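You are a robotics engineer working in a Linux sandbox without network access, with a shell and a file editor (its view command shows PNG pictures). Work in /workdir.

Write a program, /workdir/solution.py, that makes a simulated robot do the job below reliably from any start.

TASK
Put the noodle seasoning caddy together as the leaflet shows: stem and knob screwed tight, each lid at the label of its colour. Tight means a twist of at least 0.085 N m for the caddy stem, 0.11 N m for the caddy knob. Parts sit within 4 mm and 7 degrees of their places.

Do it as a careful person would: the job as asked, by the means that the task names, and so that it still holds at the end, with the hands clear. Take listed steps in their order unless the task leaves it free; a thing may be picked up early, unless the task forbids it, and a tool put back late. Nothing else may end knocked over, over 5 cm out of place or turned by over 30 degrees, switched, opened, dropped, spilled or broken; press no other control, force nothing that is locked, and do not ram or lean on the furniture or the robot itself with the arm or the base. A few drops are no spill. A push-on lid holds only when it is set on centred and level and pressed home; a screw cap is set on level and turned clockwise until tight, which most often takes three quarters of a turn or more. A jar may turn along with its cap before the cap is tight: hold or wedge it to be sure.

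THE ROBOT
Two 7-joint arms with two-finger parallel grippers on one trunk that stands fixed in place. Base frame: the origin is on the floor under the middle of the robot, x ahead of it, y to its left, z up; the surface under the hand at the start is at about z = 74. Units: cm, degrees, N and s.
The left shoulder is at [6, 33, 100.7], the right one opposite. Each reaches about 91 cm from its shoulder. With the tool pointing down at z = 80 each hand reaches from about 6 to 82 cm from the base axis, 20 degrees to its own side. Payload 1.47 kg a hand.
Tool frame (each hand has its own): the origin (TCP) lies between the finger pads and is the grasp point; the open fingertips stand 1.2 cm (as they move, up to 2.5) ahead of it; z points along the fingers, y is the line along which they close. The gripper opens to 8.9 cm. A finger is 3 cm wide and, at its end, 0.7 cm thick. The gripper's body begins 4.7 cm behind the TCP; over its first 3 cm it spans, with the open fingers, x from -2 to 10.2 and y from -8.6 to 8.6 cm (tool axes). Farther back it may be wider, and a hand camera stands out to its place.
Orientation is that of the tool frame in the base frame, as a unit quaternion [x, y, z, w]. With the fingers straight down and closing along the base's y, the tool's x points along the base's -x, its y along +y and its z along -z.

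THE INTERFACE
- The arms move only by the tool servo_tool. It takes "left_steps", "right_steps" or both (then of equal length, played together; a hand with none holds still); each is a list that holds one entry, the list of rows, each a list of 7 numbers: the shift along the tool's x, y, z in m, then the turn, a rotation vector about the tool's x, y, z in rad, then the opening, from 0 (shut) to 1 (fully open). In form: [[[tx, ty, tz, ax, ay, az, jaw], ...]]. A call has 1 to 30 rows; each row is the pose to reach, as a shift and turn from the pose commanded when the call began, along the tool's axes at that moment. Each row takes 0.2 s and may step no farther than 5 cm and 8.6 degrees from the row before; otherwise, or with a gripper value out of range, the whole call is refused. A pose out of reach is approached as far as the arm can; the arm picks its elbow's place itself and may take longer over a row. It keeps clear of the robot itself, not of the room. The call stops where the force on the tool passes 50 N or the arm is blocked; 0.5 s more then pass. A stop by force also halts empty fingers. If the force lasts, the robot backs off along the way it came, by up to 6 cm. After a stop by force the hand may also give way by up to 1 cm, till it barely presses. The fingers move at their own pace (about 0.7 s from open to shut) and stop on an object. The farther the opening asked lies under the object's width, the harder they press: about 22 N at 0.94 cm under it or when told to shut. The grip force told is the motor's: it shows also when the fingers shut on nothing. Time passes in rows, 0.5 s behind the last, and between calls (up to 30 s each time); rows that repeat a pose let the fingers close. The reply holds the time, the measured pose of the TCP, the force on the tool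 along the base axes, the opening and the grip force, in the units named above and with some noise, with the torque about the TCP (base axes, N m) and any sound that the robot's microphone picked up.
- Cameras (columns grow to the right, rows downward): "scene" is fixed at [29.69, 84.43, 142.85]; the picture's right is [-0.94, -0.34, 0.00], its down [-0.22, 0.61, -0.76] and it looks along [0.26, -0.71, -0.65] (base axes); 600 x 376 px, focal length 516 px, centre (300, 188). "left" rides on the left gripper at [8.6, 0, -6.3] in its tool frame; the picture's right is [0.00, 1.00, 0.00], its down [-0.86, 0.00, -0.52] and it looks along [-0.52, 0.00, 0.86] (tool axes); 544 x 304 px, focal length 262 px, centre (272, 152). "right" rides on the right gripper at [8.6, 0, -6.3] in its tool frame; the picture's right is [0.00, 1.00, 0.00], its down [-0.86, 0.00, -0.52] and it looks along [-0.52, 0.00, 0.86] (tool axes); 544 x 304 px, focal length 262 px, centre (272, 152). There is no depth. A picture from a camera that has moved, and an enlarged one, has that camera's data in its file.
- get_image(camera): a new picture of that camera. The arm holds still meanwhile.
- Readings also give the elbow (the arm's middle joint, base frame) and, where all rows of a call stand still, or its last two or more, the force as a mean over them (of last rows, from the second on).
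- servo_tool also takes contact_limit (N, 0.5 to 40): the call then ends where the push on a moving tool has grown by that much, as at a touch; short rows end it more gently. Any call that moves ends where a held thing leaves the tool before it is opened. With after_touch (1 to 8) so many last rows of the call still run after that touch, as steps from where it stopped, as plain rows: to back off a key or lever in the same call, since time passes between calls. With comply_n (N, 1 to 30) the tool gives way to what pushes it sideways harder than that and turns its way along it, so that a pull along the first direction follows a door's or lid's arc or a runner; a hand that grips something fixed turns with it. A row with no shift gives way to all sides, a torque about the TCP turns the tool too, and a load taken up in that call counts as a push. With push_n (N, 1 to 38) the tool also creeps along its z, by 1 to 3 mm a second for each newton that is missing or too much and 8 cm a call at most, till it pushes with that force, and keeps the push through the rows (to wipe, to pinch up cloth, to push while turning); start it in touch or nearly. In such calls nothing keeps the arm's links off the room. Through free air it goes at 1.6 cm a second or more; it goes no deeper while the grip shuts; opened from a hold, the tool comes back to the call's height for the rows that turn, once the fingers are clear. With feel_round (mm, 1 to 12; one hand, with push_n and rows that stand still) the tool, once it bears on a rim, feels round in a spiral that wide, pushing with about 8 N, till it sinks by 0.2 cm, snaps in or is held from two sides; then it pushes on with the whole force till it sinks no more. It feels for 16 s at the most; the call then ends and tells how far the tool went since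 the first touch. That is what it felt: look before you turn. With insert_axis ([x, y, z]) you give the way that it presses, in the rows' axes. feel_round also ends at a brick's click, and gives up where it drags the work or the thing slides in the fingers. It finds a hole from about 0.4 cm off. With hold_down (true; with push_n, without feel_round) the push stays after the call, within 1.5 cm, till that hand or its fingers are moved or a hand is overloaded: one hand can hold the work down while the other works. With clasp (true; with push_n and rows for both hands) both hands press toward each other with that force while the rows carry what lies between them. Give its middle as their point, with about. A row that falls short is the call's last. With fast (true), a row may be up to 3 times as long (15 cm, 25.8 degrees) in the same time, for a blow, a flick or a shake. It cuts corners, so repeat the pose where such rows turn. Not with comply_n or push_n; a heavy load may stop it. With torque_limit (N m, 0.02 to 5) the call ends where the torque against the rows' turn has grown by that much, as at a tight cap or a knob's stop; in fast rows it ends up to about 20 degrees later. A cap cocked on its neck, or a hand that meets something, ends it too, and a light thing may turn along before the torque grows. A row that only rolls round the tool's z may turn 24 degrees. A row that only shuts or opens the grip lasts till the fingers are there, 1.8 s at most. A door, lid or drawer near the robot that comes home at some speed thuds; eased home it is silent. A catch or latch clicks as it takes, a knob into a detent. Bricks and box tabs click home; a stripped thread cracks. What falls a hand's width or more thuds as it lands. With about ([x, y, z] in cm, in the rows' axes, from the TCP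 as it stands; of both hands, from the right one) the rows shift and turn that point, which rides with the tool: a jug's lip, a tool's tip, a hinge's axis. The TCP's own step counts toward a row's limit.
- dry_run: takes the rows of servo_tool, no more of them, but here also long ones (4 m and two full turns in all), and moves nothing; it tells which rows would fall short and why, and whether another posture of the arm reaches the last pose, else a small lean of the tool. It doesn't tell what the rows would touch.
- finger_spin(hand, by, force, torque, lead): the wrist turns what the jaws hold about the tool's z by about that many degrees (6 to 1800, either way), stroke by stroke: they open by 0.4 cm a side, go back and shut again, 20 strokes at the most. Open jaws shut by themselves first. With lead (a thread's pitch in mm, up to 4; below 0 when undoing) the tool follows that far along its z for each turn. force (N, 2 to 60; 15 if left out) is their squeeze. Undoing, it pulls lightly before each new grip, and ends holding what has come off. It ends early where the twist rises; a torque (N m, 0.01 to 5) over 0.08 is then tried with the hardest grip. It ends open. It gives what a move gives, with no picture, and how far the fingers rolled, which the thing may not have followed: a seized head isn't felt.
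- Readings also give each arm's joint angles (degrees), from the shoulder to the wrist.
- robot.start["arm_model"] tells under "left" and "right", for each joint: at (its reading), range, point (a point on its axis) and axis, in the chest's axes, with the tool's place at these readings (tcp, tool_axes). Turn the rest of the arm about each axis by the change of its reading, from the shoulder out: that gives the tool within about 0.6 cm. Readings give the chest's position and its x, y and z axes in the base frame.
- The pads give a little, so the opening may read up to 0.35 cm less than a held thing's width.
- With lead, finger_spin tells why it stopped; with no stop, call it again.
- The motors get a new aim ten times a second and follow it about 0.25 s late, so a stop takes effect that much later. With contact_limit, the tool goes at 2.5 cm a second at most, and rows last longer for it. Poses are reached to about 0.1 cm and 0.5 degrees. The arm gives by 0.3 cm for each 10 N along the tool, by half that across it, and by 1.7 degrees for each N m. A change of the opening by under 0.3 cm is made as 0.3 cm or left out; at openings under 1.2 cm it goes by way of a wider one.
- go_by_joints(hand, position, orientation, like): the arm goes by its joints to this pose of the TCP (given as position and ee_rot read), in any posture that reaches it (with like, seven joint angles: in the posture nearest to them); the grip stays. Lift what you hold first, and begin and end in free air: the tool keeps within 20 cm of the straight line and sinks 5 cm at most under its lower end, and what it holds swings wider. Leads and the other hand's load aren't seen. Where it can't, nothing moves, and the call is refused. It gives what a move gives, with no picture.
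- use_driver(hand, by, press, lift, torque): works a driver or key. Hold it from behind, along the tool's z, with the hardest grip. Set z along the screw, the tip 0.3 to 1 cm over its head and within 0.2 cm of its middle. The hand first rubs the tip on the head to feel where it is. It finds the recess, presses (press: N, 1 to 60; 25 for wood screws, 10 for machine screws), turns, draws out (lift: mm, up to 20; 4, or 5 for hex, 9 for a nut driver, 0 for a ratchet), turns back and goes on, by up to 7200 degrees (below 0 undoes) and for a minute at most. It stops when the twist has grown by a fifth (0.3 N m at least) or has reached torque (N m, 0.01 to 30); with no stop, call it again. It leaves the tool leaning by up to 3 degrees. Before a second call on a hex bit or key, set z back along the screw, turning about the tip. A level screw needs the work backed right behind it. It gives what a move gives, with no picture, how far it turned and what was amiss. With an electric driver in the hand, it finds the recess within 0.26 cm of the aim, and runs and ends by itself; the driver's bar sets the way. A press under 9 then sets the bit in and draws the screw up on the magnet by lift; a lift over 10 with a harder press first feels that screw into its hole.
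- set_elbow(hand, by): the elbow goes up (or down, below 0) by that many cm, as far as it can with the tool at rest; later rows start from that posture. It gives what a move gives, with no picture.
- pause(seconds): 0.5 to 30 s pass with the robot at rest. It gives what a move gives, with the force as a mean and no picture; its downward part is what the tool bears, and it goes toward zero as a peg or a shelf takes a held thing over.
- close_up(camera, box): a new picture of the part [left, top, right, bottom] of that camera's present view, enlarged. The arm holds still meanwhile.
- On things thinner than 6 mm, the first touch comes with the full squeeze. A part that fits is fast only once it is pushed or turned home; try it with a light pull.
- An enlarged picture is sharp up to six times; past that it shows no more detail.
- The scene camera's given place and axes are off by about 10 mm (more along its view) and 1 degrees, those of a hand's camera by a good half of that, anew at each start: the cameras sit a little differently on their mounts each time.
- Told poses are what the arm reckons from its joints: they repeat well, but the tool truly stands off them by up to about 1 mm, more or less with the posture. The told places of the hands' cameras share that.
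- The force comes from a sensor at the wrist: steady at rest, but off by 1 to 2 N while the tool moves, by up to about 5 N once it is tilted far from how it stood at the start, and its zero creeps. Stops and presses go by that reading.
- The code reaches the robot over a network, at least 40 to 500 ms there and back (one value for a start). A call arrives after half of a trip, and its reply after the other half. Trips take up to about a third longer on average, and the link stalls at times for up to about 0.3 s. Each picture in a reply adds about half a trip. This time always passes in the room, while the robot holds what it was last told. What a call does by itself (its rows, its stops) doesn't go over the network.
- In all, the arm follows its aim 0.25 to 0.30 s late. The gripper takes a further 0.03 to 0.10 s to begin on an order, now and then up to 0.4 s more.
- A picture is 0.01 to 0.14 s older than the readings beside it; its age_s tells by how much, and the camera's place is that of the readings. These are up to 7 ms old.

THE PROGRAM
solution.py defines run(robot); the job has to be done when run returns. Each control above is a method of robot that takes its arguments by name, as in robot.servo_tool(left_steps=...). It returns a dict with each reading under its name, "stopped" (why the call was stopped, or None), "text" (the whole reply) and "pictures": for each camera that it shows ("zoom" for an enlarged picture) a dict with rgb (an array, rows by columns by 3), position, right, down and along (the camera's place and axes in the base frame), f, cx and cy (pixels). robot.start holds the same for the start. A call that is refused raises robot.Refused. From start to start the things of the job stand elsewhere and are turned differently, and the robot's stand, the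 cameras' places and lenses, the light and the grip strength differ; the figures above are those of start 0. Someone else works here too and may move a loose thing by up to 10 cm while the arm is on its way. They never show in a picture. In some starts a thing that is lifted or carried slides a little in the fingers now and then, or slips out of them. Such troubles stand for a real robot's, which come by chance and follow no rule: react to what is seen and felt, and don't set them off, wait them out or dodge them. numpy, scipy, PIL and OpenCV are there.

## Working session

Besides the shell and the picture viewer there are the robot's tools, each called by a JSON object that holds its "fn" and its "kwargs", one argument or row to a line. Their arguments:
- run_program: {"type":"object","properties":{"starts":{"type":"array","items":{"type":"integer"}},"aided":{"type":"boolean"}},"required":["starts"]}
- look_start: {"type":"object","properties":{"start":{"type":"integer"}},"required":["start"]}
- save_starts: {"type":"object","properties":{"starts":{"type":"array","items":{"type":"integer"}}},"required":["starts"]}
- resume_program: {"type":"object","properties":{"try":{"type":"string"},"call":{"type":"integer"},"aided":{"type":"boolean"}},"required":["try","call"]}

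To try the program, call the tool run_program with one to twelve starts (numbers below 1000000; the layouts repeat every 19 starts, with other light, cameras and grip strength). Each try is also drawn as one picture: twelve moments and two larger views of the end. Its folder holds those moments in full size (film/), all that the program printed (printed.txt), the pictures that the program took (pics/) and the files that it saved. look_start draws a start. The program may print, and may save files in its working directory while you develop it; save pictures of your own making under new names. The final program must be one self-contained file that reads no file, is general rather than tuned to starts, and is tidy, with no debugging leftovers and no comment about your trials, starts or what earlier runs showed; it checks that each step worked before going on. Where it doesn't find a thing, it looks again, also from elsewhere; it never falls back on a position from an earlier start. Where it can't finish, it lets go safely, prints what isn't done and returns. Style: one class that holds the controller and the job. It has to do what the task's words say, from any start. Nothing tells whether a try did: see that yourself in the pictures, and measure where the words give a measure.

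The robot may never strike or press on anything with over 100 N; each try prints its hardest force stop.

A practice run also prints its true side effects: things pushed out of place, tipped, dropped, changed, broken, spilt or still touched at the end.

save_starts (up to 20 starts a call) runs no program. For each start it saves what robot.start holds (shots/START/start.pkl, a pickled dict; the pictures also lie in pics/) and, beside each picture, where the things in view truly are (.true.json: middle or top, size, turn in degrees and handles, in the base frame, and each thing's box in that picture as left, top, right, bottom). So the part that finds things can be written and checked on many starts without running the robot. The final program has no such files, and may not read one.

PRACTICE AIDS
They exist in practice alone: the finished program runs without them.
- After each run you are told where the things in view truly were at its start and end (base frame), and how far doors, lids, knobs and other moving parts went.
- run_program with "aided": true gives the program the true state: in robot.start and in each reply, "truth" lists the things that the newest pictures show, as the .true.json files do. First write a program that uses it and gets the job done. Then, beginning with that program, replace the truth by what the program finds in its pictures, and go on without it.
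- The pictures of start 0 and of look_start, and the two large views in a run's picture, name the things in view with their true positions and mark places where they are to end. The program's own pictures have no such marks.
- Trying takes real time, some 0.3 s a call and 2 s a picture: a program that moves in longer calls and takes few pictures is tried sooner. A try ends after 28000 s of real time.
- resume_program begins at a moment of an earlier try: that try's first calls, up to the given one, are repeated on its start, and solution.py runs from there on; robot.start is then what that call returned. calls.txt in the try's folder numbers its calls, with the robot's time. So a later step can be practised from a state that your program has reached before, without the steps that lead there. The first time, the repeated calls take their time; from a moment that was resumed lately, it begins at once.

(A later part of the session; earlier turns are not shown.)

{"fn": "run_program", "kwargs": {
  "starts": [100,101,102,103,104,105,106,107,108,109,110,111]
}}

```text
start 100: the program ran to its end; ended at 4256 s after 1931 calls; force stops 1, the hardest at 50 N; side effects: none; picture: runs/030_start100/film.png
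truly, at the start (base frame, cm): caddy tray middle [35.6, 26.9, 75.5], turned -75.0 degrees; seasoning pot middle [38.2, 47.1, 77.4], turned 55.0 degrees; red pot lid middle [40.0, -2.3, 74.8], turned -103.0 degrees; stopper spoon middle [61.2, 3.2, 74.9], turned 176.0 degrees; seasoning pot middle [45.1, 59.7, 77.4], turned -153.0 degrees; yellow pot lid middle [27.2, 5.5, 74.8], turned 108.0 degrees; stopper spoon middle [51.8, 17.6, 74.9], turned -67.0 degrees; seasoning pot middle [67.4, 51.6, 77.4], turned -164.0 degrees; blue pot lid middle [34.0, -12.1, 74.8], turned -172.0 degrees; stopper spoon middle [59.7, -20.4, 74.9], turned 154.0 degrees; seasoning pot middle [53.0, 25.2, 77.4], turned -179.0 degrees; green pot lid middle [45.8, 6.9, 74.8], turned -101.0 degrees; stopper spoon middle [49.8, -21.1, 74.9], turned 150.0 degrees; caddy stem middle [59.6, 19.7, 80.3], turned -102.0 degrees; caddy knob middle [54.0, 41.5, 75.7], turned -162.0 degrees; spoon block middle [54.5, -5.5, 77.9], turned -90.0 degrees
truly, at the end (base frame, cm): caddy tray middle [35.5, 28.5, 75.5], turned -69.0 degrees; seasoning pot middle [40.8, 27.2, 79.2], turned 38.0 degrees; red pot lid middle [30.1, 30.9, 82.5], turned -62.0 degrees; stopper spoon middle [61.2, 3.2, 74.9], turned 176.0 degrees; seasoning pot middle [30.0, 31.0, 79.0], turned 82.0 degrees; yellow pot lid middle [33.1, 22.8, 82.5], turned 77.0 degrees; stopper spoon middle [55.0, 19.2, 75.2], turned 25.0 degrees; seasoning pot middle [38.0, 34.0, 79.0], turned 167.0 degrees; blue pot lid middle [38.1, 34.0, 82.5], turned -47.0 degrees; stopper spoon middle [59.7, -20.4, 74.9], turned 154.0 degrees; seasoning pot middle [33.1, 22.9, 79.0], turned 98.0 degrees; green pot lid middle [43.5, 6.7, 74.8], turned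 35.0 degrees; caddy stem middle [35.5, 28.5, 81.9], turned 9.0 degrees; caddy knob middle [35.5, 28.5, 88.9], turned -67.0 degrees
Setback: the pot has left the fingers
Setback: the pot doesn't show in the fingers
Setback: the left hand fell short
Setback: the fingers missed the pot
Setback: the green lid isn't where it was
Setback: the fingers missed the green lid
Setback: the green lid has left the fingers
Setback: the fingers missed the green lid
Setback: the fingers missed the green lid
Setback: the fingers missed the green lid
Setback: the fingers missed the green lid
Setback: the green lid isn't where it was
Setback: the green lid won't go into its place
Setback: the green lid won't go into its place
Setback: the green lid won't go into its place
Setback: the green lid won't go into its place
Setback: the green lid won't go into its place
Setback: the green lid won't go into its place
Setback: the green lid isn't where it was
Setback: the green lid won't go into its place
Not done: green lid, spoon, spoon, spoon, spoon

start 101: the program ran to its end; ended at 1460 s after 629 calls; force stops 0; side effects: none; picture: runs/030_start101/film.png
truly, at the start (base frame, cm): caddy tray middle [57.2, 8.3, 75.5], turned -89.0 degrees; seasoning pot middle [62.3, 29.4, 77.4], turned 156.0 degrees; red pot lid middle [58.9, -21.4, 74.8], turned -99.0 degrees; stopper spoon middle [73.0, 10.8, 74.9], turned -16.0 degrees; seasoning pot middle [58.5, 48.5, 77.4], turned 54.0 degrees; yellow pot lid middle [42.1, -5.4, 74.8], turned 76.0 degrees; stopper spoon middle [77.9, -24.4, 74.9], turned 131.0 degrees; seasoning pot middle [71.2, 27.0, 77.4], turned 0.0 degrees; blue pot lid middle [44.3, -17.0, 74.8], turned 44.0 degrees; stopper spoon middle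 [68.6, -32.9, 74.9], turned 64.0 degrees; seasoning pot middle [45.5, 24.1, 77.4], turned -22.0 degrees; green pot lid middle [60.6, -7.8, 74.8], turned -113.0 degrees; stopper spoon middle [65.3, -13.8, 74.9], turned -2.0 degrees; caddy stem middle [69.6, -4.3, 80.3], turned -93.0 degrees; caddy knob middle [71.9, 37.0, 75.7], turned -140.0 degrees; spoon block middle [69.5, -20.5, 77.9], turned -90.0 degrees
truly, at the end (base frame, cm): caddy tray middle [56.9, 7.9, 75.5], turned -93.0 degrees; seasoning pot middle [52.4, 3.8, 79.0], turned 2.0 degrees; red pot lid middle [52.9, 12.5, 82.5], turned 20.0 degrees; stopper spoon middle [61.0, 3.5, 80.8], turned -176.0 degrees; seasoning pot middle [61.5, 12.0, 79.0], turned 70.0 degrees; yellow pot lid middle [52.4, 3.8, 82.5], turned -7.0 degrees; stopper spoon middle [61.6, 11.9, 80.8], turned -27.0 degrees; seasoning pot middle [52.9, 12.5, 79.0], turned 98.0 degrees; blue pot lid middle [61.6, 12.0, 82.5], turned 121.0 degrees; stopper spoon middle [52.4, 3.8, 80.8], turned 177.0 degrees; seasoning pot middle [60.9, 3.5, 79.0], turned -35.0 degrees; green pot lid middle [61.0, 3.5, 82.5], turned 93.0 degrees; stopper spoon middle [52.8, 12.5, 80.8], turned -35.0 degrees; caddy stem middle [56.9, 7.9, 81.9], turned 39.0 degrees; caddy knob middle [56.9, 7.9, 88.9], turned -77.0 degrees
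The caddy is put together.

start 102: the program ran to its end; ended at 1417 s after 636 calls; force stops 0; side effects: none; picture: runs/030_start102/film.png
truly, at the start (base frame, cm): caddy tray middle [48.0, 10.0, 75.5], turned -90.0 degrees; seasoning pot middle [31.9, 5.8, 77.4], turned -134.0 degrees; red pot lid middle [44.0, -12.7, 74.8], turned -92.0 degrees; stopper spoon middle [64.4, 17.0, 74.9], turned 32.0 degrees; seasoning pot middle [32.8, 22.3, 77.4], turned 38.0 degrees; yellow pot lid middle [31.6, -9.1, 74.8], turned -84.0 degrees; stopper spoon middle [28.0, -16.4, 74.9], turned -157.0 degrees; seasoning pot middle [46.0, 28.3, 77.4], turned -136.0 degrees; blue pot lid middle [40.1, -23.1, 74.8], turned -105.0 degrees; stopper spoon middle [62.5, 2.4, 74.9], turned -54.0 degrees; seasoning pot middle [47.0, 39.5, 77.4], turned -78.0 degrees; green pot lid middle [49.0, -5.0, 74.8], turned -90.0 degrees; stopper spoon middle [50.0, -7.2, 75.8], turned 13.0 degrees; caddy stem middle [56.6, -7.2, 80.3], turned -115.0 degrees; caddy knob middle [61.0, 37.6, 75.7], turned -154.0 degrees; spoon block middle [59.5, -20.5, 77.9], turned -90.0 degrees
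truly, at the end (base frame, cm): caddy tray middle [48.0, 10.0, 75.5], turned -101.0 degrees; seasoning pot middle [44.6, 15.0, 79.0], turned -69.0 degrees; red pot lid middle [44.7, 15.0, 82.5], turned -33.0 degrees; stopper spoon middle [43.1, 6.5, 80.8], turned 177.0 degrees; seasoning pot middle [53.0, 13.3, 79.0], turned 84.0 degrees; yellow pot lid middle [43.1, 6.5, 82.5], turned -126.0 degrees; stopper spoon middle [53.0, 13.4, 80.8], turned -160.0 degrees; seasoning pot middle [43.1, 6.6, 79.0], turned 96.0 degrees; blue pot lid middle [52.9, 13.4, 82.5], turned -96.0 degrees; stopper spoon middle [44.7, 15.0, 80.8], turned -42.0 degrees; seasoning pot middle [51.5, 4.9, 79.0], turned -128.0 degrees; green pot lid middle [51.6, 4.9, 82.5], turned -80.0 degrees; stopper spoon middle [51.6, 4.9, 80.8], turned -158.0 degrees; caddy stem middle [48.0, 10.0, 81.9], turned -6.0 degrees; caddy knob middle [48.0, 10.0, 88.9], turned -86.0 degrees
The caddy is put together.

start 103: the program ran to its end; ended at 1523 s after 671 calls; force stops 0; side effects: none; picture: runs/030_start103/film.png
truly, at the start (base frame, cm): caddy tray middle [52.2, 18.5, 75.5], turned 81.0 degrees; seasoning pot middle [45.8, 59.7, 77.4], turned 32.0 degrees; red pot lid middle [49.1, -16.5, 74.8], turned -69.0 degrees; stopper spoon middle [29.1, 11.3, 75.2], turned -146.0 degrees; seasoning pot middle [47.7, 39.9, 77.4], turned -113.0 degrees; yellow pot lid middle [33.1, 5.3, 74.8], turned -123.0 degrees; stopper spoon middle [65.8, -5.7, 74.9], turned -173.0 degrees; seasoning pot middle [63.6, 49.7, 77.4], turned 86.0 degrees; blue pot lid middle [46.9, -7.3, 74.8], turned -114.0 degrees; stopper spoon middle [59.3, 9.1, 75.9], turned 158.0 degrees; seasoning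 pot middle [38.0, 36.0, 77.4], turned -91.0 degrees; green pot lid middle [50.0, 2.6, 74.8], turned -108.0 degrees; stopper spoon middle [49.4, -22.9, 74.9], turned 89.0 degrees; caddy stem middle [68.7, 12.2, 80.3], turned -54.0 degrees; caddy knob middle [62.9, 32.9, 75.7], turned 171.0 degrees; spoon block middle [59.5, -10.5, 77.9], turned -90.0 degrees
truly, at the end (base frame, cm): caddy tray middle [52.2, 18.5, 75.5], turned 71.0 degrees; seasoning pot middle [49.6, 24.0, 79.0], turned 113.0 degrees; red pot lid middle [54.9, 12.9, 82.5], turned -78.0 degrees; stopper spoon middle [49.5, 24.0, 80.8], turned -38.0 degrees; seasoning pot middle [54.9, 13.0, 79.0], turned -163.0 degrees; yellow pot lid middle [57.7, 21.1, 82.5], turned -83.0 degrees; stopper spoon middle [46.8, 15.8, 80.8], turned 126.0 degrees; seasoning pot middle [46.7, 15.8, 79.0], turned 74.0 degrees; blue pot lid middle [46.8, 15.8, 82.5], turned -113.0 degrees; stopper spoon middle [57.7, 21.1, 80.8], turned 95.0 degrees; seasoning pot middle [57.7, 21.1, 79.0], turned -78.0 degrees; green pot lid middle [49.6, 24.0, 82.5], turned 4.0 degrees; stopper spoon middle [54.9, 13.0, 80.8], turned 160.0 degrees; caddy stem middle [52.2, 18.5, 81.9], turned 47.0 degrees; caddy knob middle [52.2, 18.5, 88.9], turned -116.0 degrees
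Setback: the pot has left the fingers
Setback: the spoon has left the fingers
The caddy is put together.

start 104: the program ran to its end; ended at 1508 s after 593 calls; force stops 0; side effects: none; picture: runs/030_start104/film.png
truly, at the start (base frame, cm): caddy tray middle [52.9, 17.1, 75.5], turned 63.0 degrees; seasoning pot middle [52.9, 42.3, 77.4], turned 59.0 degrees; red pot lid middle [50.9, -12.5, 74.8], turned -85.0 degrees; stopper spoon middle [44.6, -24.0, 74.9], turned 141.0 degrees; seasoning pot middle [38.4, 54.7, 77.4], turned -6.0 degrees; yellow pot lid middle [31.6, 1.4, 74.8], turned 48.0 degrees; stopper spoon middle [53.5, -21.7, 74.9], turned -177.0 degrees; seasoning pot middle [32.2, 19.2, 77.4], turned 115.0 degrees; blue pot lid middle [35.5, -18.9, 74.8], turned 166.0 degrees; stopper spoon middle [40.6, -7.6, 74.9], turned -49.0 degrees; seasoning pot middle [38.5, 36.6, 77.4], turned 123.0 degrees; green pot lid middle [49.6, -1.6, 74.8], turned -95.0 degrees; stopper spoon middle [66.3, -9.0, 74.9], turned -8.0 degrees; caddy stem middle [58.0, -4.4, 80.3], turned -125.0 degrees; caddy knob middle [57.9, 33.8, 75.7], turned 64.0 degrees; spoon block middle [61.9, -19.3, 77.9], turned -82.0 degrees
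truly, at the end (base frame, cm): caddy tray middle [53.2, 16.8, 75.5], turned 59.0 degrees; seasoning pot middle [59.2, 18.3, 79.0], turned 38.0 degrees; red pot lid middle [54.7, 11.0, 82.5], turned 84.0 degrees; stopper spoon middle [59.1, 18.3, 80.8], turned -41.0 degrees; seasoning pot middle [47.3, 15.3, 79.0], turned -158.0 degrees; yellow pot lid middle [59.1, 18.4, 82.5], turned 118.0 degrees; stopper spoon middle [51.9, 22.8, 80.8], turned -61.0 degrees; seasoning pot middle [54.7, 10.9, 79.0], turned 75.0 degrees; blue pot lid middle [47.4, 15.3, 82.5], turned -5.0 degrees; seasoning pot middle [51.8, 22.7, 79.0], turned -148.0 degrees; green pot lid middle [51.9, 22.8, 82.5], turned 24.0 degrees; stopper spoon middle [47.3, 15.3, 80.8], turned 177.0 degrees; caddy stem middle [53.2, 16.8, 81.9], turned -7.0 degrees; caddy knob middle [53.2, 16.8, 88.9], turned 150.0 degrees
Setback: the fingers missed the yellow lid
The caddy is put together.

start 105: the program ran to its end; ended at 1570 s after 673 calls; force stops 0; side effects: none; picture: runs/030_start105/film.png
truly, at the start (base frame, cm): caddy tray middle [45.1, 25.2, 75.5], turned -89.0 degrees; seasoning pot middle [31.1, 48.7, 77.4], turned -11.0 degrees; red pot lid middle [41.8, -2.8, 74.8], turned -155.0 degrees; stopper spoon middle [25.9, 11.8, 74.9], turned 166.0 degrees; seasoning pot middle [55.6, 50.3, 77.4], turned 129.0 degrees; yellow pot lid middle [32.3, -0.6, 74.8], turned -51.0 degrees; stopper spoon middle [60.1, -10.5, 74.9], turned -5.0 degrees; seasoning pot middle [40.2, 42.7, 77.4], turned 24.0 degrees; blue pot lid middle [37.5, -11.9, 74.8], turned 53.0 degrees; stopper spoon middle [46.1, -15.5, 74.9], turned 154.0 degrees; seasoning pot middle [28.1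, 28.1, 77.4], turned 28.0 degrees; green pot lid middle [43.5, 7.2, 74.8], turned 59.0 degrees; stopper spoon middle [24.1, -3.7, 74.9], turned 137.0 degrees; caddy stem middle [56.7, 8.4, 80.3], turned -92.0 degrees; caddy knob middle [55.3, 42.1, 75.7], turned 158.0 degrees; spoon block middle [52.4, -12.1, 77.9], turned -99.0 degrees
truly, at the end (base frame, cm): caddy tray middle [45.0, 25.8, 75.5], turned -94.0 degrees; seasoning pot middle [40.5, 21.7, 79.0], turned -171.0 degrees; red pot lid middle [41.1, 30.3, 82.5], turned 52.0 degrees; stopper spoon middle [49.7, 29.9, 80.8], turned -107.0 degrees; seasoning pot middle [49.0, 21.2, 79.0], turned 85.0 degrees; yellow pot lid middle [40.5, 21.8, 82.5], turned -120.0 degrees; stopper spoon middle [40.5, 21.7, 80.8], turned -155.0 degrees; seasoning pot middle [41.1, 30.4, 79.0], turned 130.0 degrees; blue pot lid middle [49.7, 29.9, 82.5], turned 128.0 degrees; stopper spoon middle [41.1, 30.3, 80.8], turned -2.0 degrees; seasoning pot middle [49.6, 29.9, 79.0], turned 75.0 degrees; green pot lid middle [49.0, 21.3, 82.5], turned -34.0 degrees; stopper spoon middle [49.1, 21.3, 80.8], turned -121.0 degrees; caddy stem middle [45.0, 25.8, 81.9], turned 35.0 degrees; caddy knob middle [45.0, 25.8, 88.9], turned -167.0 degrees
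Setback: the fingers missed the yellow lid
Setback: the red lid has left the fingers
The caddy is put together.

start 106: the program ran to its end; ended at 1351 s after 605 calls; force stops 0; side effects: none; picture: runs/030_start106/film.png
truly, at the start (base frame, cm): caddy tray middle [54.2, 28.1, 75.5], turned -3.0 degrees; seasoning pot middle [67.1, 44.8, 77.4], turned -118.0 degrees; red pot lid middle [59.1, -9.1, 74.8], turned 59.0 degrees; stopper spoon middle [77.1, 1.2, 74.9], turned -3.0 degrees; seasoning pot middle [54.8, 45.8, 77.4], turned -43.0 degrees; yellow pot lid middle [47.8, 11.2, 74.8], turned -113.0 degrees; stopper spoon middle [62.7, -9.3, 75.2], turned 168.0 degrees; seasoning pot middle [69.3, 54.1, 77.4], turned -52.0 degrees; blue pot lid middle [47.3, -9.7, 74.8], turned -102.0 degrees; stopper spoon middle [67.0, 10.8, 74.9], turned 134.0 degrees; seasoning pot middle [44.2, 47.4, 77.4], turned 170.0 degrees; green pot lid middle [57.6, 6.4, 74.8], turned -129.0 degrees; stopper spoon middle [73.7, 15.9, 75.2], turned -16.0 degrees; caddy stem middle [65.0, 2.5, 80.3], turned -107.0 degrees; caddy knob middle [70.6, 30.9, 75.7], turned 32.0 degrees
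truly, at the end (base frame, cm): caddy tray middle [54.0, 28.1, 75.5], turned -14.0 degrees; seasoning pot middle [50.9, 33.4, 79.0], turned 48.0 degrees; red pot lid middle [48.7, 25.1, 82.5], turned 139.0 degrees; stopper spoon middle [48.8, 25.1, 80.8], turned -177.0 degrees; seasoning pot middle [59.2, 31.3, 79.0], turned -62.0 degrees; yellow pot lid middle [57.2, 22.9, 82.5], turned -136.0 degrees; stopper spoon middle [59.2, 31.2, 80.8], turned -159.0 degrees; seasoning pot middle [48.8, 25.1, 79.0], turned -129.0 degrees; blue pot lid middle [50.9, 33.3, 82.5], turned 64.0 degrees; stopper spoon middle [57.1, 23.0, 80.8], turned -143.0 degrees; seasoning pot middle [57.2, 22.9, 79.0], turned 112.0 degrees; green pot lid middle [59.2, 31.2, 82.5], turned -83.0 degrees; stopper spoon middle [50.9, 33.3, 80.8], turned -136.0 degrees; caddy stem middle [54.0, 28.1, 81.9], turned 19.0 degrees; caddy knob middle [54.0, 28.1, 88.9], turned 127.0 degrees
The caddy is put together.

start 107: the program ran to its end; ended at 1490 s after 603 calls; force stops 0; side effects: none; picture: runs/030_start107/film.png
truly, at the start (base frame, cm): caddy tray middle [56.7, 26.2, 75.5], turned -93.0 degrees; seasoning pot middle [57.1, 42.4, 77.4], turned 75.0 degrees; red pot lid middle [59.9, 0.1, 74.8], turned 100.0 degrees; stopper spoon middle [63.9, 6.5, 75.2], turned -175.0 degrees; seasoning pot middle [71.1, 50.7, 77.4], turned -35.0 degrees; yellow pot lid middle [44.4, 7.9, 74.8], turned -99.0 degrees; stopper spoon middle [67.5, -12.9, 74.9], turned -165.0 degrees; seasoning pot middle [41.1, 25.3, 77.4], turned 160.0 degrees; blue pot lid middle [46.3, -3.7, 74.8], turned 177.0 degrees; stopper spoon middle [54.4, -9.4, 74.9], turned 144.0 degrees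; seasoning pot middle [56.4, 56.0, 77.4], turned 84.0 degrees; green pot lid middle [55.5, 10.6, 74.8], turned -152.0 degrees; stopper spoon middle [72.6, 6.3, 75.2], turned -95.0 degrees; caddy stem middle [74.8, 10.2, 80.3], turned -116.0 degrees; caddy knob middle [73.9, 31.6, 75.7], turned 65.0 degrees
truly, at the end (base frame, cm): caddy tray middle [56.7, 26.3, 75.5], turned -99.0 degrees; seasoning pot middle [60.4, 21.4, 79.0], turned 37.0 degrees; red pot lid middle [53.2, 31.2, 82.5], turned 22.0 degrees; stopper spoon middle [53.1, 31.2, 80.8], turned -156.0 degrees; seasoning pot middle [51.8, 22.8, 79.0], turned 87.0 degrees; yellow pot lid middle [51.8, 22.8, 82.5], turned 172.0 degrees; stopper spoon middle [51.8, 22.8, 80.8], turned -156.0 degrees; seasoning pot middle [53.2, 31.3, 79.0], turned -59.0 degrees; blue pot lid middle [61.7, 29.9, 82.5], turned -111.0 degrees; stopper spoon middle [61.7, 29.8, 80.8], turned -52.0 degrees; seasoning pot middle [61.7, 29.9, 79.0], turned 95.0 degrees; green pot lid middle [60.4, 21.5, 82.5], turned -160.0 degrees; stopper spoon middle [60.4, 21.5, 80.8], turned -114.0 degrees; caddy stem middle [56.7, 26.3, 81.9], turned 6.0 degrees; caddy knob middle [56.7, 26.3, 88.9], turned 151.0 degrees
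The caddy is put together.

start 108: the program ran to its end; ended at 1246 s after 539 calls; force stops 0; side effects: none; picture: runs/030_start108/film.png
truly, at the start (base frame, cm): caddy tray middle [50.4, 27.8, 75.5], turned -3.0 degrees; seasoning pot middle [43.5, 45.4, 77.4], turned 46.0 degrees; red pot lid middle [47.4, 0.6, 74.8], turned -143.0 degrees; stopper spoon middle [45.3, -16.4, 74.9], turned 7.0 degrees; seasoning pot middle [34.4, 34.5, 77.4], turned 105.0 degrees; yellow pot lid middle [34.8, 5.7, 74.8], turned 173.0 degrees; stopper spoon middle [51.5, -16.8, 74.9], turned -118.0 degrees; seasoning pot middle [32.4, 45.0, 77.4], turned 24.0 degrees; blue pot lid middle [36.8, -12.7, 74.8], turned 18.0 degrees; stopper spoon middle [65.8, -12.1, 74.9], turned 169.0 degrees; seasoning pot middle [51.6, 57.4, 77.4], turned -174.0 degrees; green pot lid middle [44.7, 10.7, 74.8], turned 26.0 degrees; stopper spoon middle [67.9, 0.5, 74.9], turned -83.0 degrees; caddy stem middle [66.1, 16.4, 80.3], turned -118.0 degrees; caddy knob middle [64.8, 33.3, 75.7], turned 12.0 degrees; spoon block middle [57.3, -6.6, 77.9], turned -100.0 degrees
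truly, at the end (base frame, cm): caddy tray middle [50.5, 27.9, 75.5], turned -10.0 degrees; seasoning pot middle [54.0, 23.0, 79.0], turned -3.0 degrees; red pot lid middle [45.6, 24.4, 82.5], turned -41.0 degrees; stopper spoon middle [53.9, 23.1, 80.8], turned -151.0 degrees; seasoning pot middle [47.0, 32.8, 79.0], turned -135.0 degrees; yellow pot lid middle [54.0, 23.0, 82.5], turned 164.0 degrees; stopper spoon middle [47.0, 32.7, 80.8], turned -11.0 degrees; seasoning pot middle [45.6, 24.4, 79.0], turned -136.0 degrees; blue pot lid middle [47.0, 32.7, 82.5], turned -172.0 degrees; stopper spoon middle [55.5, 31.4, 80.8], turned -101.0 degrees; seasoning pot middle [55.5, 31.3, 79.0], turned -174.0 degrees; green pot lid middle [55.5, 31.4, 82.5], turned 86.0 degrees; stopper spoon middle [45.6, 24.4, 80.8], turned 180.0 degrees; caddy stem middle [50.5, 27.9, 81.9], turned -3.0 degrees; caddy knob middle [50.5, 27.9, 88.9], turned 137.0 degrees
The caddy is put together.

start 109: the program ran to its end; ended at 1621 s after 743 calls; force stops 0; side effects: none; picture: runs/030_start109/film.png
truly, at the start (base frame, cm): caddy tray middle [53.6, 9.5, 75.5], turned 110.0 degrees; seasoning pot middle [33.9, 4.7, 77.4], turned -16.0 degrees; red pot lid middle [49.2, -17.8, 74.8], turned 70.0 degrees; stopper spoon middle [33.1, -24.8, 74.9], turned 143.0 degrees; seasoning pot middle [44.0, 28.8, 77.4], turned 84.0 degrees; yellow pot lid middle [31.7, -4.6, 74.8], turned 146.0 degrees; stopper spoon middle [68.0, -32.7, 74.9], turned -171.0 degrees; seasoning pot middle [66.4, 43.0, 77.4], turned -100.0 degrees; blue pot lid middle [30.9, -14.7, 74.8], turned 120.0 degrees; stopper spoon middle [69.1, -24.9, 74.9], turned 12.0 degrees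; seasoning pot middle [42.4, 38.0, 77.4], turned -129.0 degrees; green pot lid middle [49.7, -7.3, 74.8], turned 76.0 degrees; stopper spoon middle [53.0, -31.5, 74.9], turned -168.0 degrees; caddy stem middle [60.1, -6.9, 80.3], turned -79.0 degrees; caddy knob middle [63.5, 32.5, 75.7], turned -8.0 degrees; spoon block middle [59.5, -20.5, 77.9], turned -90.0 degrees
truly, at the end (base frame, cm): caddy tray middle [54.2, 9.2, 75.5], turned 101.0 degrees; seasoning pot middle [59.1, 5.8, 79.0], turned -114.0 degrees; red pot lid middle [59.2, 5.8, 82.5], turned -168.0 degrees; stopper spoon middle [59.1, 5.8, 80.8], turned -57.0 degrees; seasoning pot middle [50.8, 4.1, 79.0], turned -26.0 degrees; yellow pot lid middle [57.6, 14.2, 82.5], turned -103.0 degrees; stopper spoon middle [49.2, 12.7, 80.8], turned -20.0 degrees; seasoning pot middle [49.1, 12.7, 79.0], turned 1.0 degrees; blue pot lid middle [50.8, 4.2, 82.5], turned 50.0 degrees; stopper spoon middle [50.8, 4.3, 80.8], turned -164.0 degrees; seasoning pot middle [57.6, 14.2, 79.0], turned -89.0 degrees; green pot lid middle [49.1, 12.7, 82.5], turned -76.0 degrees; stopper spoon middle [57.6, 14.1, 80.8], turned -38.0 degrees; caddy stem middle [54.2, 9.2, 81.9], turned 37.0 degrees; caddy knob middle [54.2, 9.2, 88.9], turned 65.0 degrees
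Setback: the green lid won't go into its place
The caddy is put together.

start 110: the program ran to its end; ended at 1345 s after 594 calls; force stops 0; side effects: none; picture: runs/030_start110/film.png
truly, at the start (base frame, cm): caddy tray middle [59.2, 14.8, 75.5], turned -109.0 degrees; seasoning pot middle [44.0, 34.3, 77.4], turned 160.0 degrees; red pot lid middle [53.0, -15.6, 74.8], turned -14.0 degrees; stopper spoon middle [69.3, -21.6, 75.2], turned 47.0 degrees; seasoning pot middle [43.2, 47.7, 77.4], turned -25.0 degrees; yellow pot lid middle [35.5, -1.2, 74.8], turned 122.0 degrees; stopper spoon middle [42.0, -5.9, 74.9], turned 131.0 degrees; seasoning pot middle [38.6, 16.9, 77.4], turned -40.0 degrees; blue pot lid middle [37.8, -18.2, 74.8], turned 132.0 degrees; stopper spoon middle [43.4, 6.9, 74.9], turned -127.0 degrees; seasoning pot middle [53.4, 39.1, 77.4], turned 74.0 degrees; green pot lid middle [51.2, -2.3, 74.8], turned -171.0 degrees; stopper spoon middle [50.6, -7.8, 75.6], turned -9.0 degrees; caddy stem middle [70.8, -0.8, 80.3], turned -119.0 degrees; caddy knob middle [63.5, 33.1, 75.7], turned -176.0 degrees; spoon block middle [62.6, -15.8, 77.9], turned -90.0 degrees
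truly, at the end (base frame, cm): caddy tray middle [59.1, 15.1, 75.5], turned -109.0 degrees; seasoning pot middle [56.5, 20.6, 79.0], turned -88.0 degrees; red pot lid middle [56.5, 20.5, 82.5], turned -44.0 degrees; stopper spoon middle [56.4, 20.5, 80.8], turned -46.0 degrees; seasoning pot middle [64.6, 17.7, 79.0], turned -14.0 degrees; yellow pot lid middle [53.7, 12.4, 82.5], turned 22.0 degrees; stopper spoon middle [53.7, 12.4, 80.8], turned 177.0 degrees; seasoning pot middle [53.6, 12.4, 79.0], turned -160.0 degrees; blue pot lid middle [64.6, 17.7, 82.5], turned -167.0 degrees; seasoning pot middle [61.8, 9.6, 79.0], turned -6.0 degrees; green pot lid middle [61.8, 9.6, 82.5], turned 139.0 degrees; stopper spoon middle [64.7, 17.7, 80.8], turned -46.0 degrees; caddy stem middle [59.1, 15.1, 81.9], turned 12.0 degrees; caddy knob middle [59.1, 15.1, 88.9], turned -84.0 degrees
The caddy is put together.

start 111: the program ran to its end; ended at 1541 s after 667 calls; force stops 0; side effects: none; picture: runs/030_start111/film.png
truly, at the start (base frame, cm): caddy tray middle [41.1, 22.1, 75.5], turned 176.0 degrees; seasoning pot middle [57.3, 23.7, 77.4], turned -136.0 degrees; red pot lid middle [43.0, -3.8, 74.8], turned -9.0 degrees; stopper spoon middle [58.0, 8.3, 74.9], turned 82.0 degrees; seasoning pot middle [52.9, 42.3, 77.4], turned 7.0 degrees; yellow pot lid middle [38.1, 4.7, 74.8], turned -74.0 degrees; stopper spoon middle [27.2, 0.6, 74.9], turned -176.0 degrees; seasoning pot middle [35.5, 40.0, 77.4], turned -128.0 degrees; blue pot lid middle [43.1, -16.3, 74.8], turned 45.0 degrees; stopper spoon middle [59.8, -12.0, 74.9], turned -7.0 degrees; seasoning pot middle [29.5, 49.5, 77.4], turned -171.0 degrees; green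 pot lid middle [47.5, 5.2, 74.8], turned 104.0 degrees; stopper spoon middle [53.2, -4.8, 74.9], turned -94.0 degrees; caddy stem middle [54.5, 3.9, 80.3], turned -95.0 degrees; caddy knob middle [57.7, 31.2, 75.7], turned -89.0 degrees; spoon block middle [52.5, -15.6, 77.9], turned -88.0 degrees
truly, at the end (base frame, cm): caddy tray middle [41.0, 22.0, 75.5], turned 173.0 degrees; seasoning pot middle [37.3, 26.8, 79.0], turned 18.0 degrees; red pot lid middle [45.9, 25.8, 82.5], turned 5.0 degrees; stopper spoon middle [45.9, 25.8, 80.8], turned -85.0 degrees; seasoning pot middle [44.9, 17.2, 79.0], turned -29.0 degrees; yellow pot lid middle [37.4, 26.8, 82.5], turned 89.0 degrees; stopper spoon middle [44.9, 17.2, 80.8], turned -132.0 degrees; seasoning pot middle [45.8, 25.8, 79.0], turned -105.0 degrees; blue pot lid middle [44.9, 17.2, 82.5], turned 159.0 degrees; stopper spoon middle [36.3, 18.3, 80.8], turned 141.0 degrees; seasoning pot middle [36.2, 18.4, 79.0], turned 13.0 degrees; green pot lid middle [36.3, 18.3, 82.5], turned -164.0 degrees; stopper spoon middle [37.5, 26.8, 80.8], turned -42.0 degrees; caddy stem middle [41.0, 22.0, 81.9], turned 29.0 degrees; caddy knob middle [41.0, 22.0, 88.9], turned -62.0 degrees; spoon block middle [52.5, -15.6, 77.9], turned -88.0 degrees
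Setback: the right hand has no free way
Setback: the spoon has left the fingers
The caddy is put together.
```

```bash
cd /workdir && ls runs/030_start100 runs/030_start100/film && ls runs/030_start100/pics | wc -l && wc -l runs/030_start100/calls.txt && cat runs/030_start100/printed.txt | head -40
```

```text
runs/030_start100:
calls.txt
film
film.png
pics
printed.txt
solution.py

runs/030_start100/film:
00_0s.png
01_77s.png
02_125s.png
03_365s.png
04_668s.png
05_1135s.png
06_1401s.png
07_1922s.png
08_2368s.png
09_3238s.png
10_3785s.png
11_4256s.png
886
1931 runs/030_start100/calls.txt
Setback: the pot has left the fingers
Setback: the pot doesn't show in the fingers
Setback: the left hand fell short
Setback: the fingers missed the pot
Setback: the green lid isn't where it was
Setback: the fingers missed the green lid
Setback: the green lid has left the fingers
Setback: the fingers missed the green lid
Setback: the fingers missed the green lid
Setback: the fingers missed the green lid
Setback: the fingers missed the green lid
Setback: the green lid isn't where it was
Setback: the green lid won't go into its place
Setback: the green lid won't go into its place
Setback: the green lid won't go into its place
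Setback: the green lid won't go into its place
Setback: the green lid won't go into its place
Setback: the green lid won't go into its place
Setback: the green lid isn't where it was
Setback: the green lid won't go into its place
Not done: green lid, spoon, spoon, spoon, spoon
```

View /workdir/runs/030_start100/film.png

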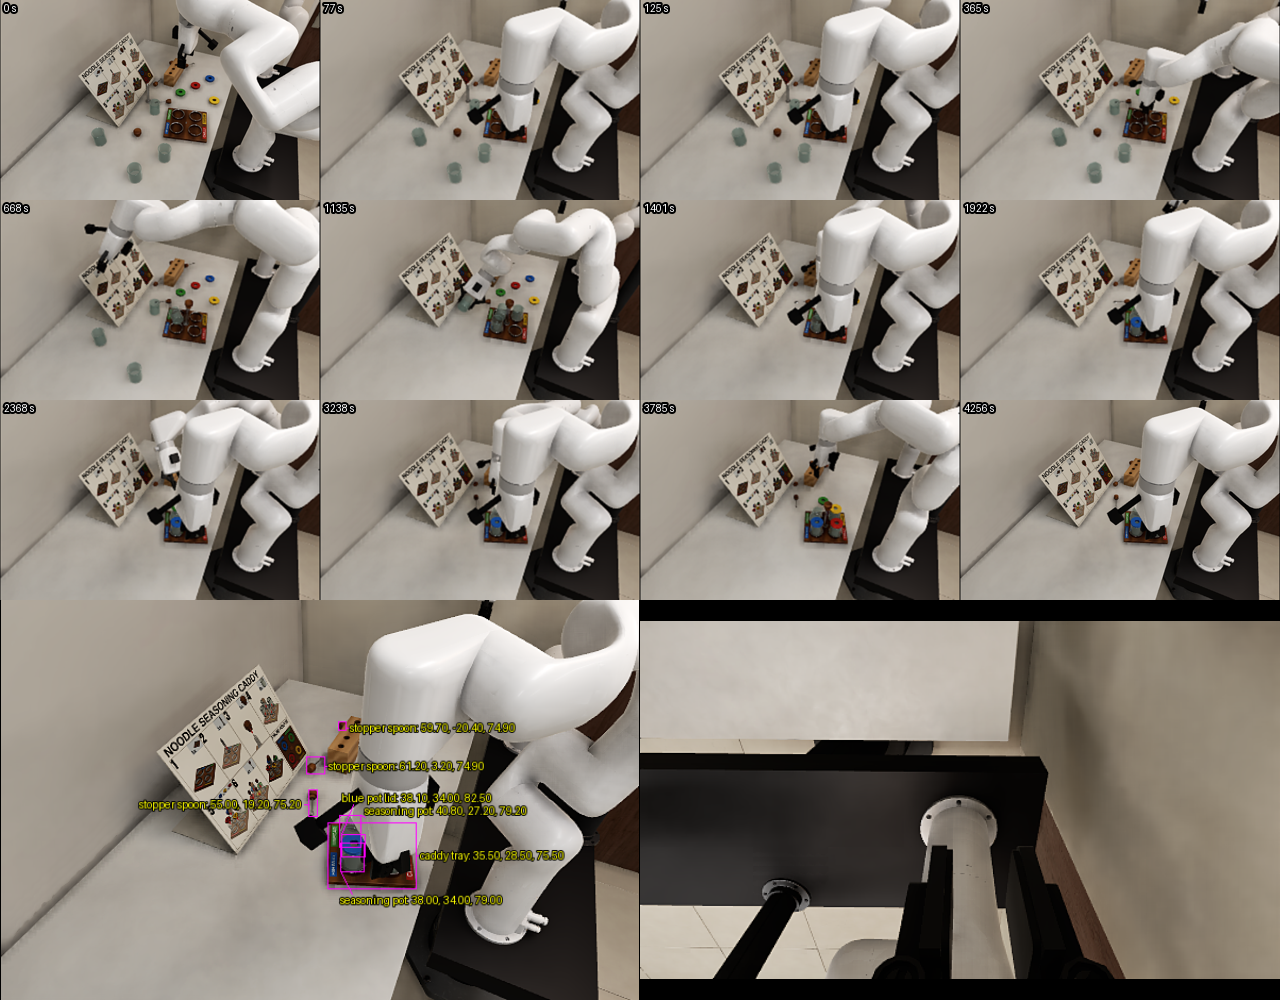

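```bash
cd /workdir && head -5 runs/030_start100/calls.txt | cut -c1-250; grep -n -i "stop" runs/030_start100/calls.txt | cut -c1-220 | head -70
```

```text
1 3.5 s go_by_joints
2 5.2 s servo_tool
3 9.1 s go_by_joints
4 9.3 s get_image
5 11.6 s go_by_joints
```

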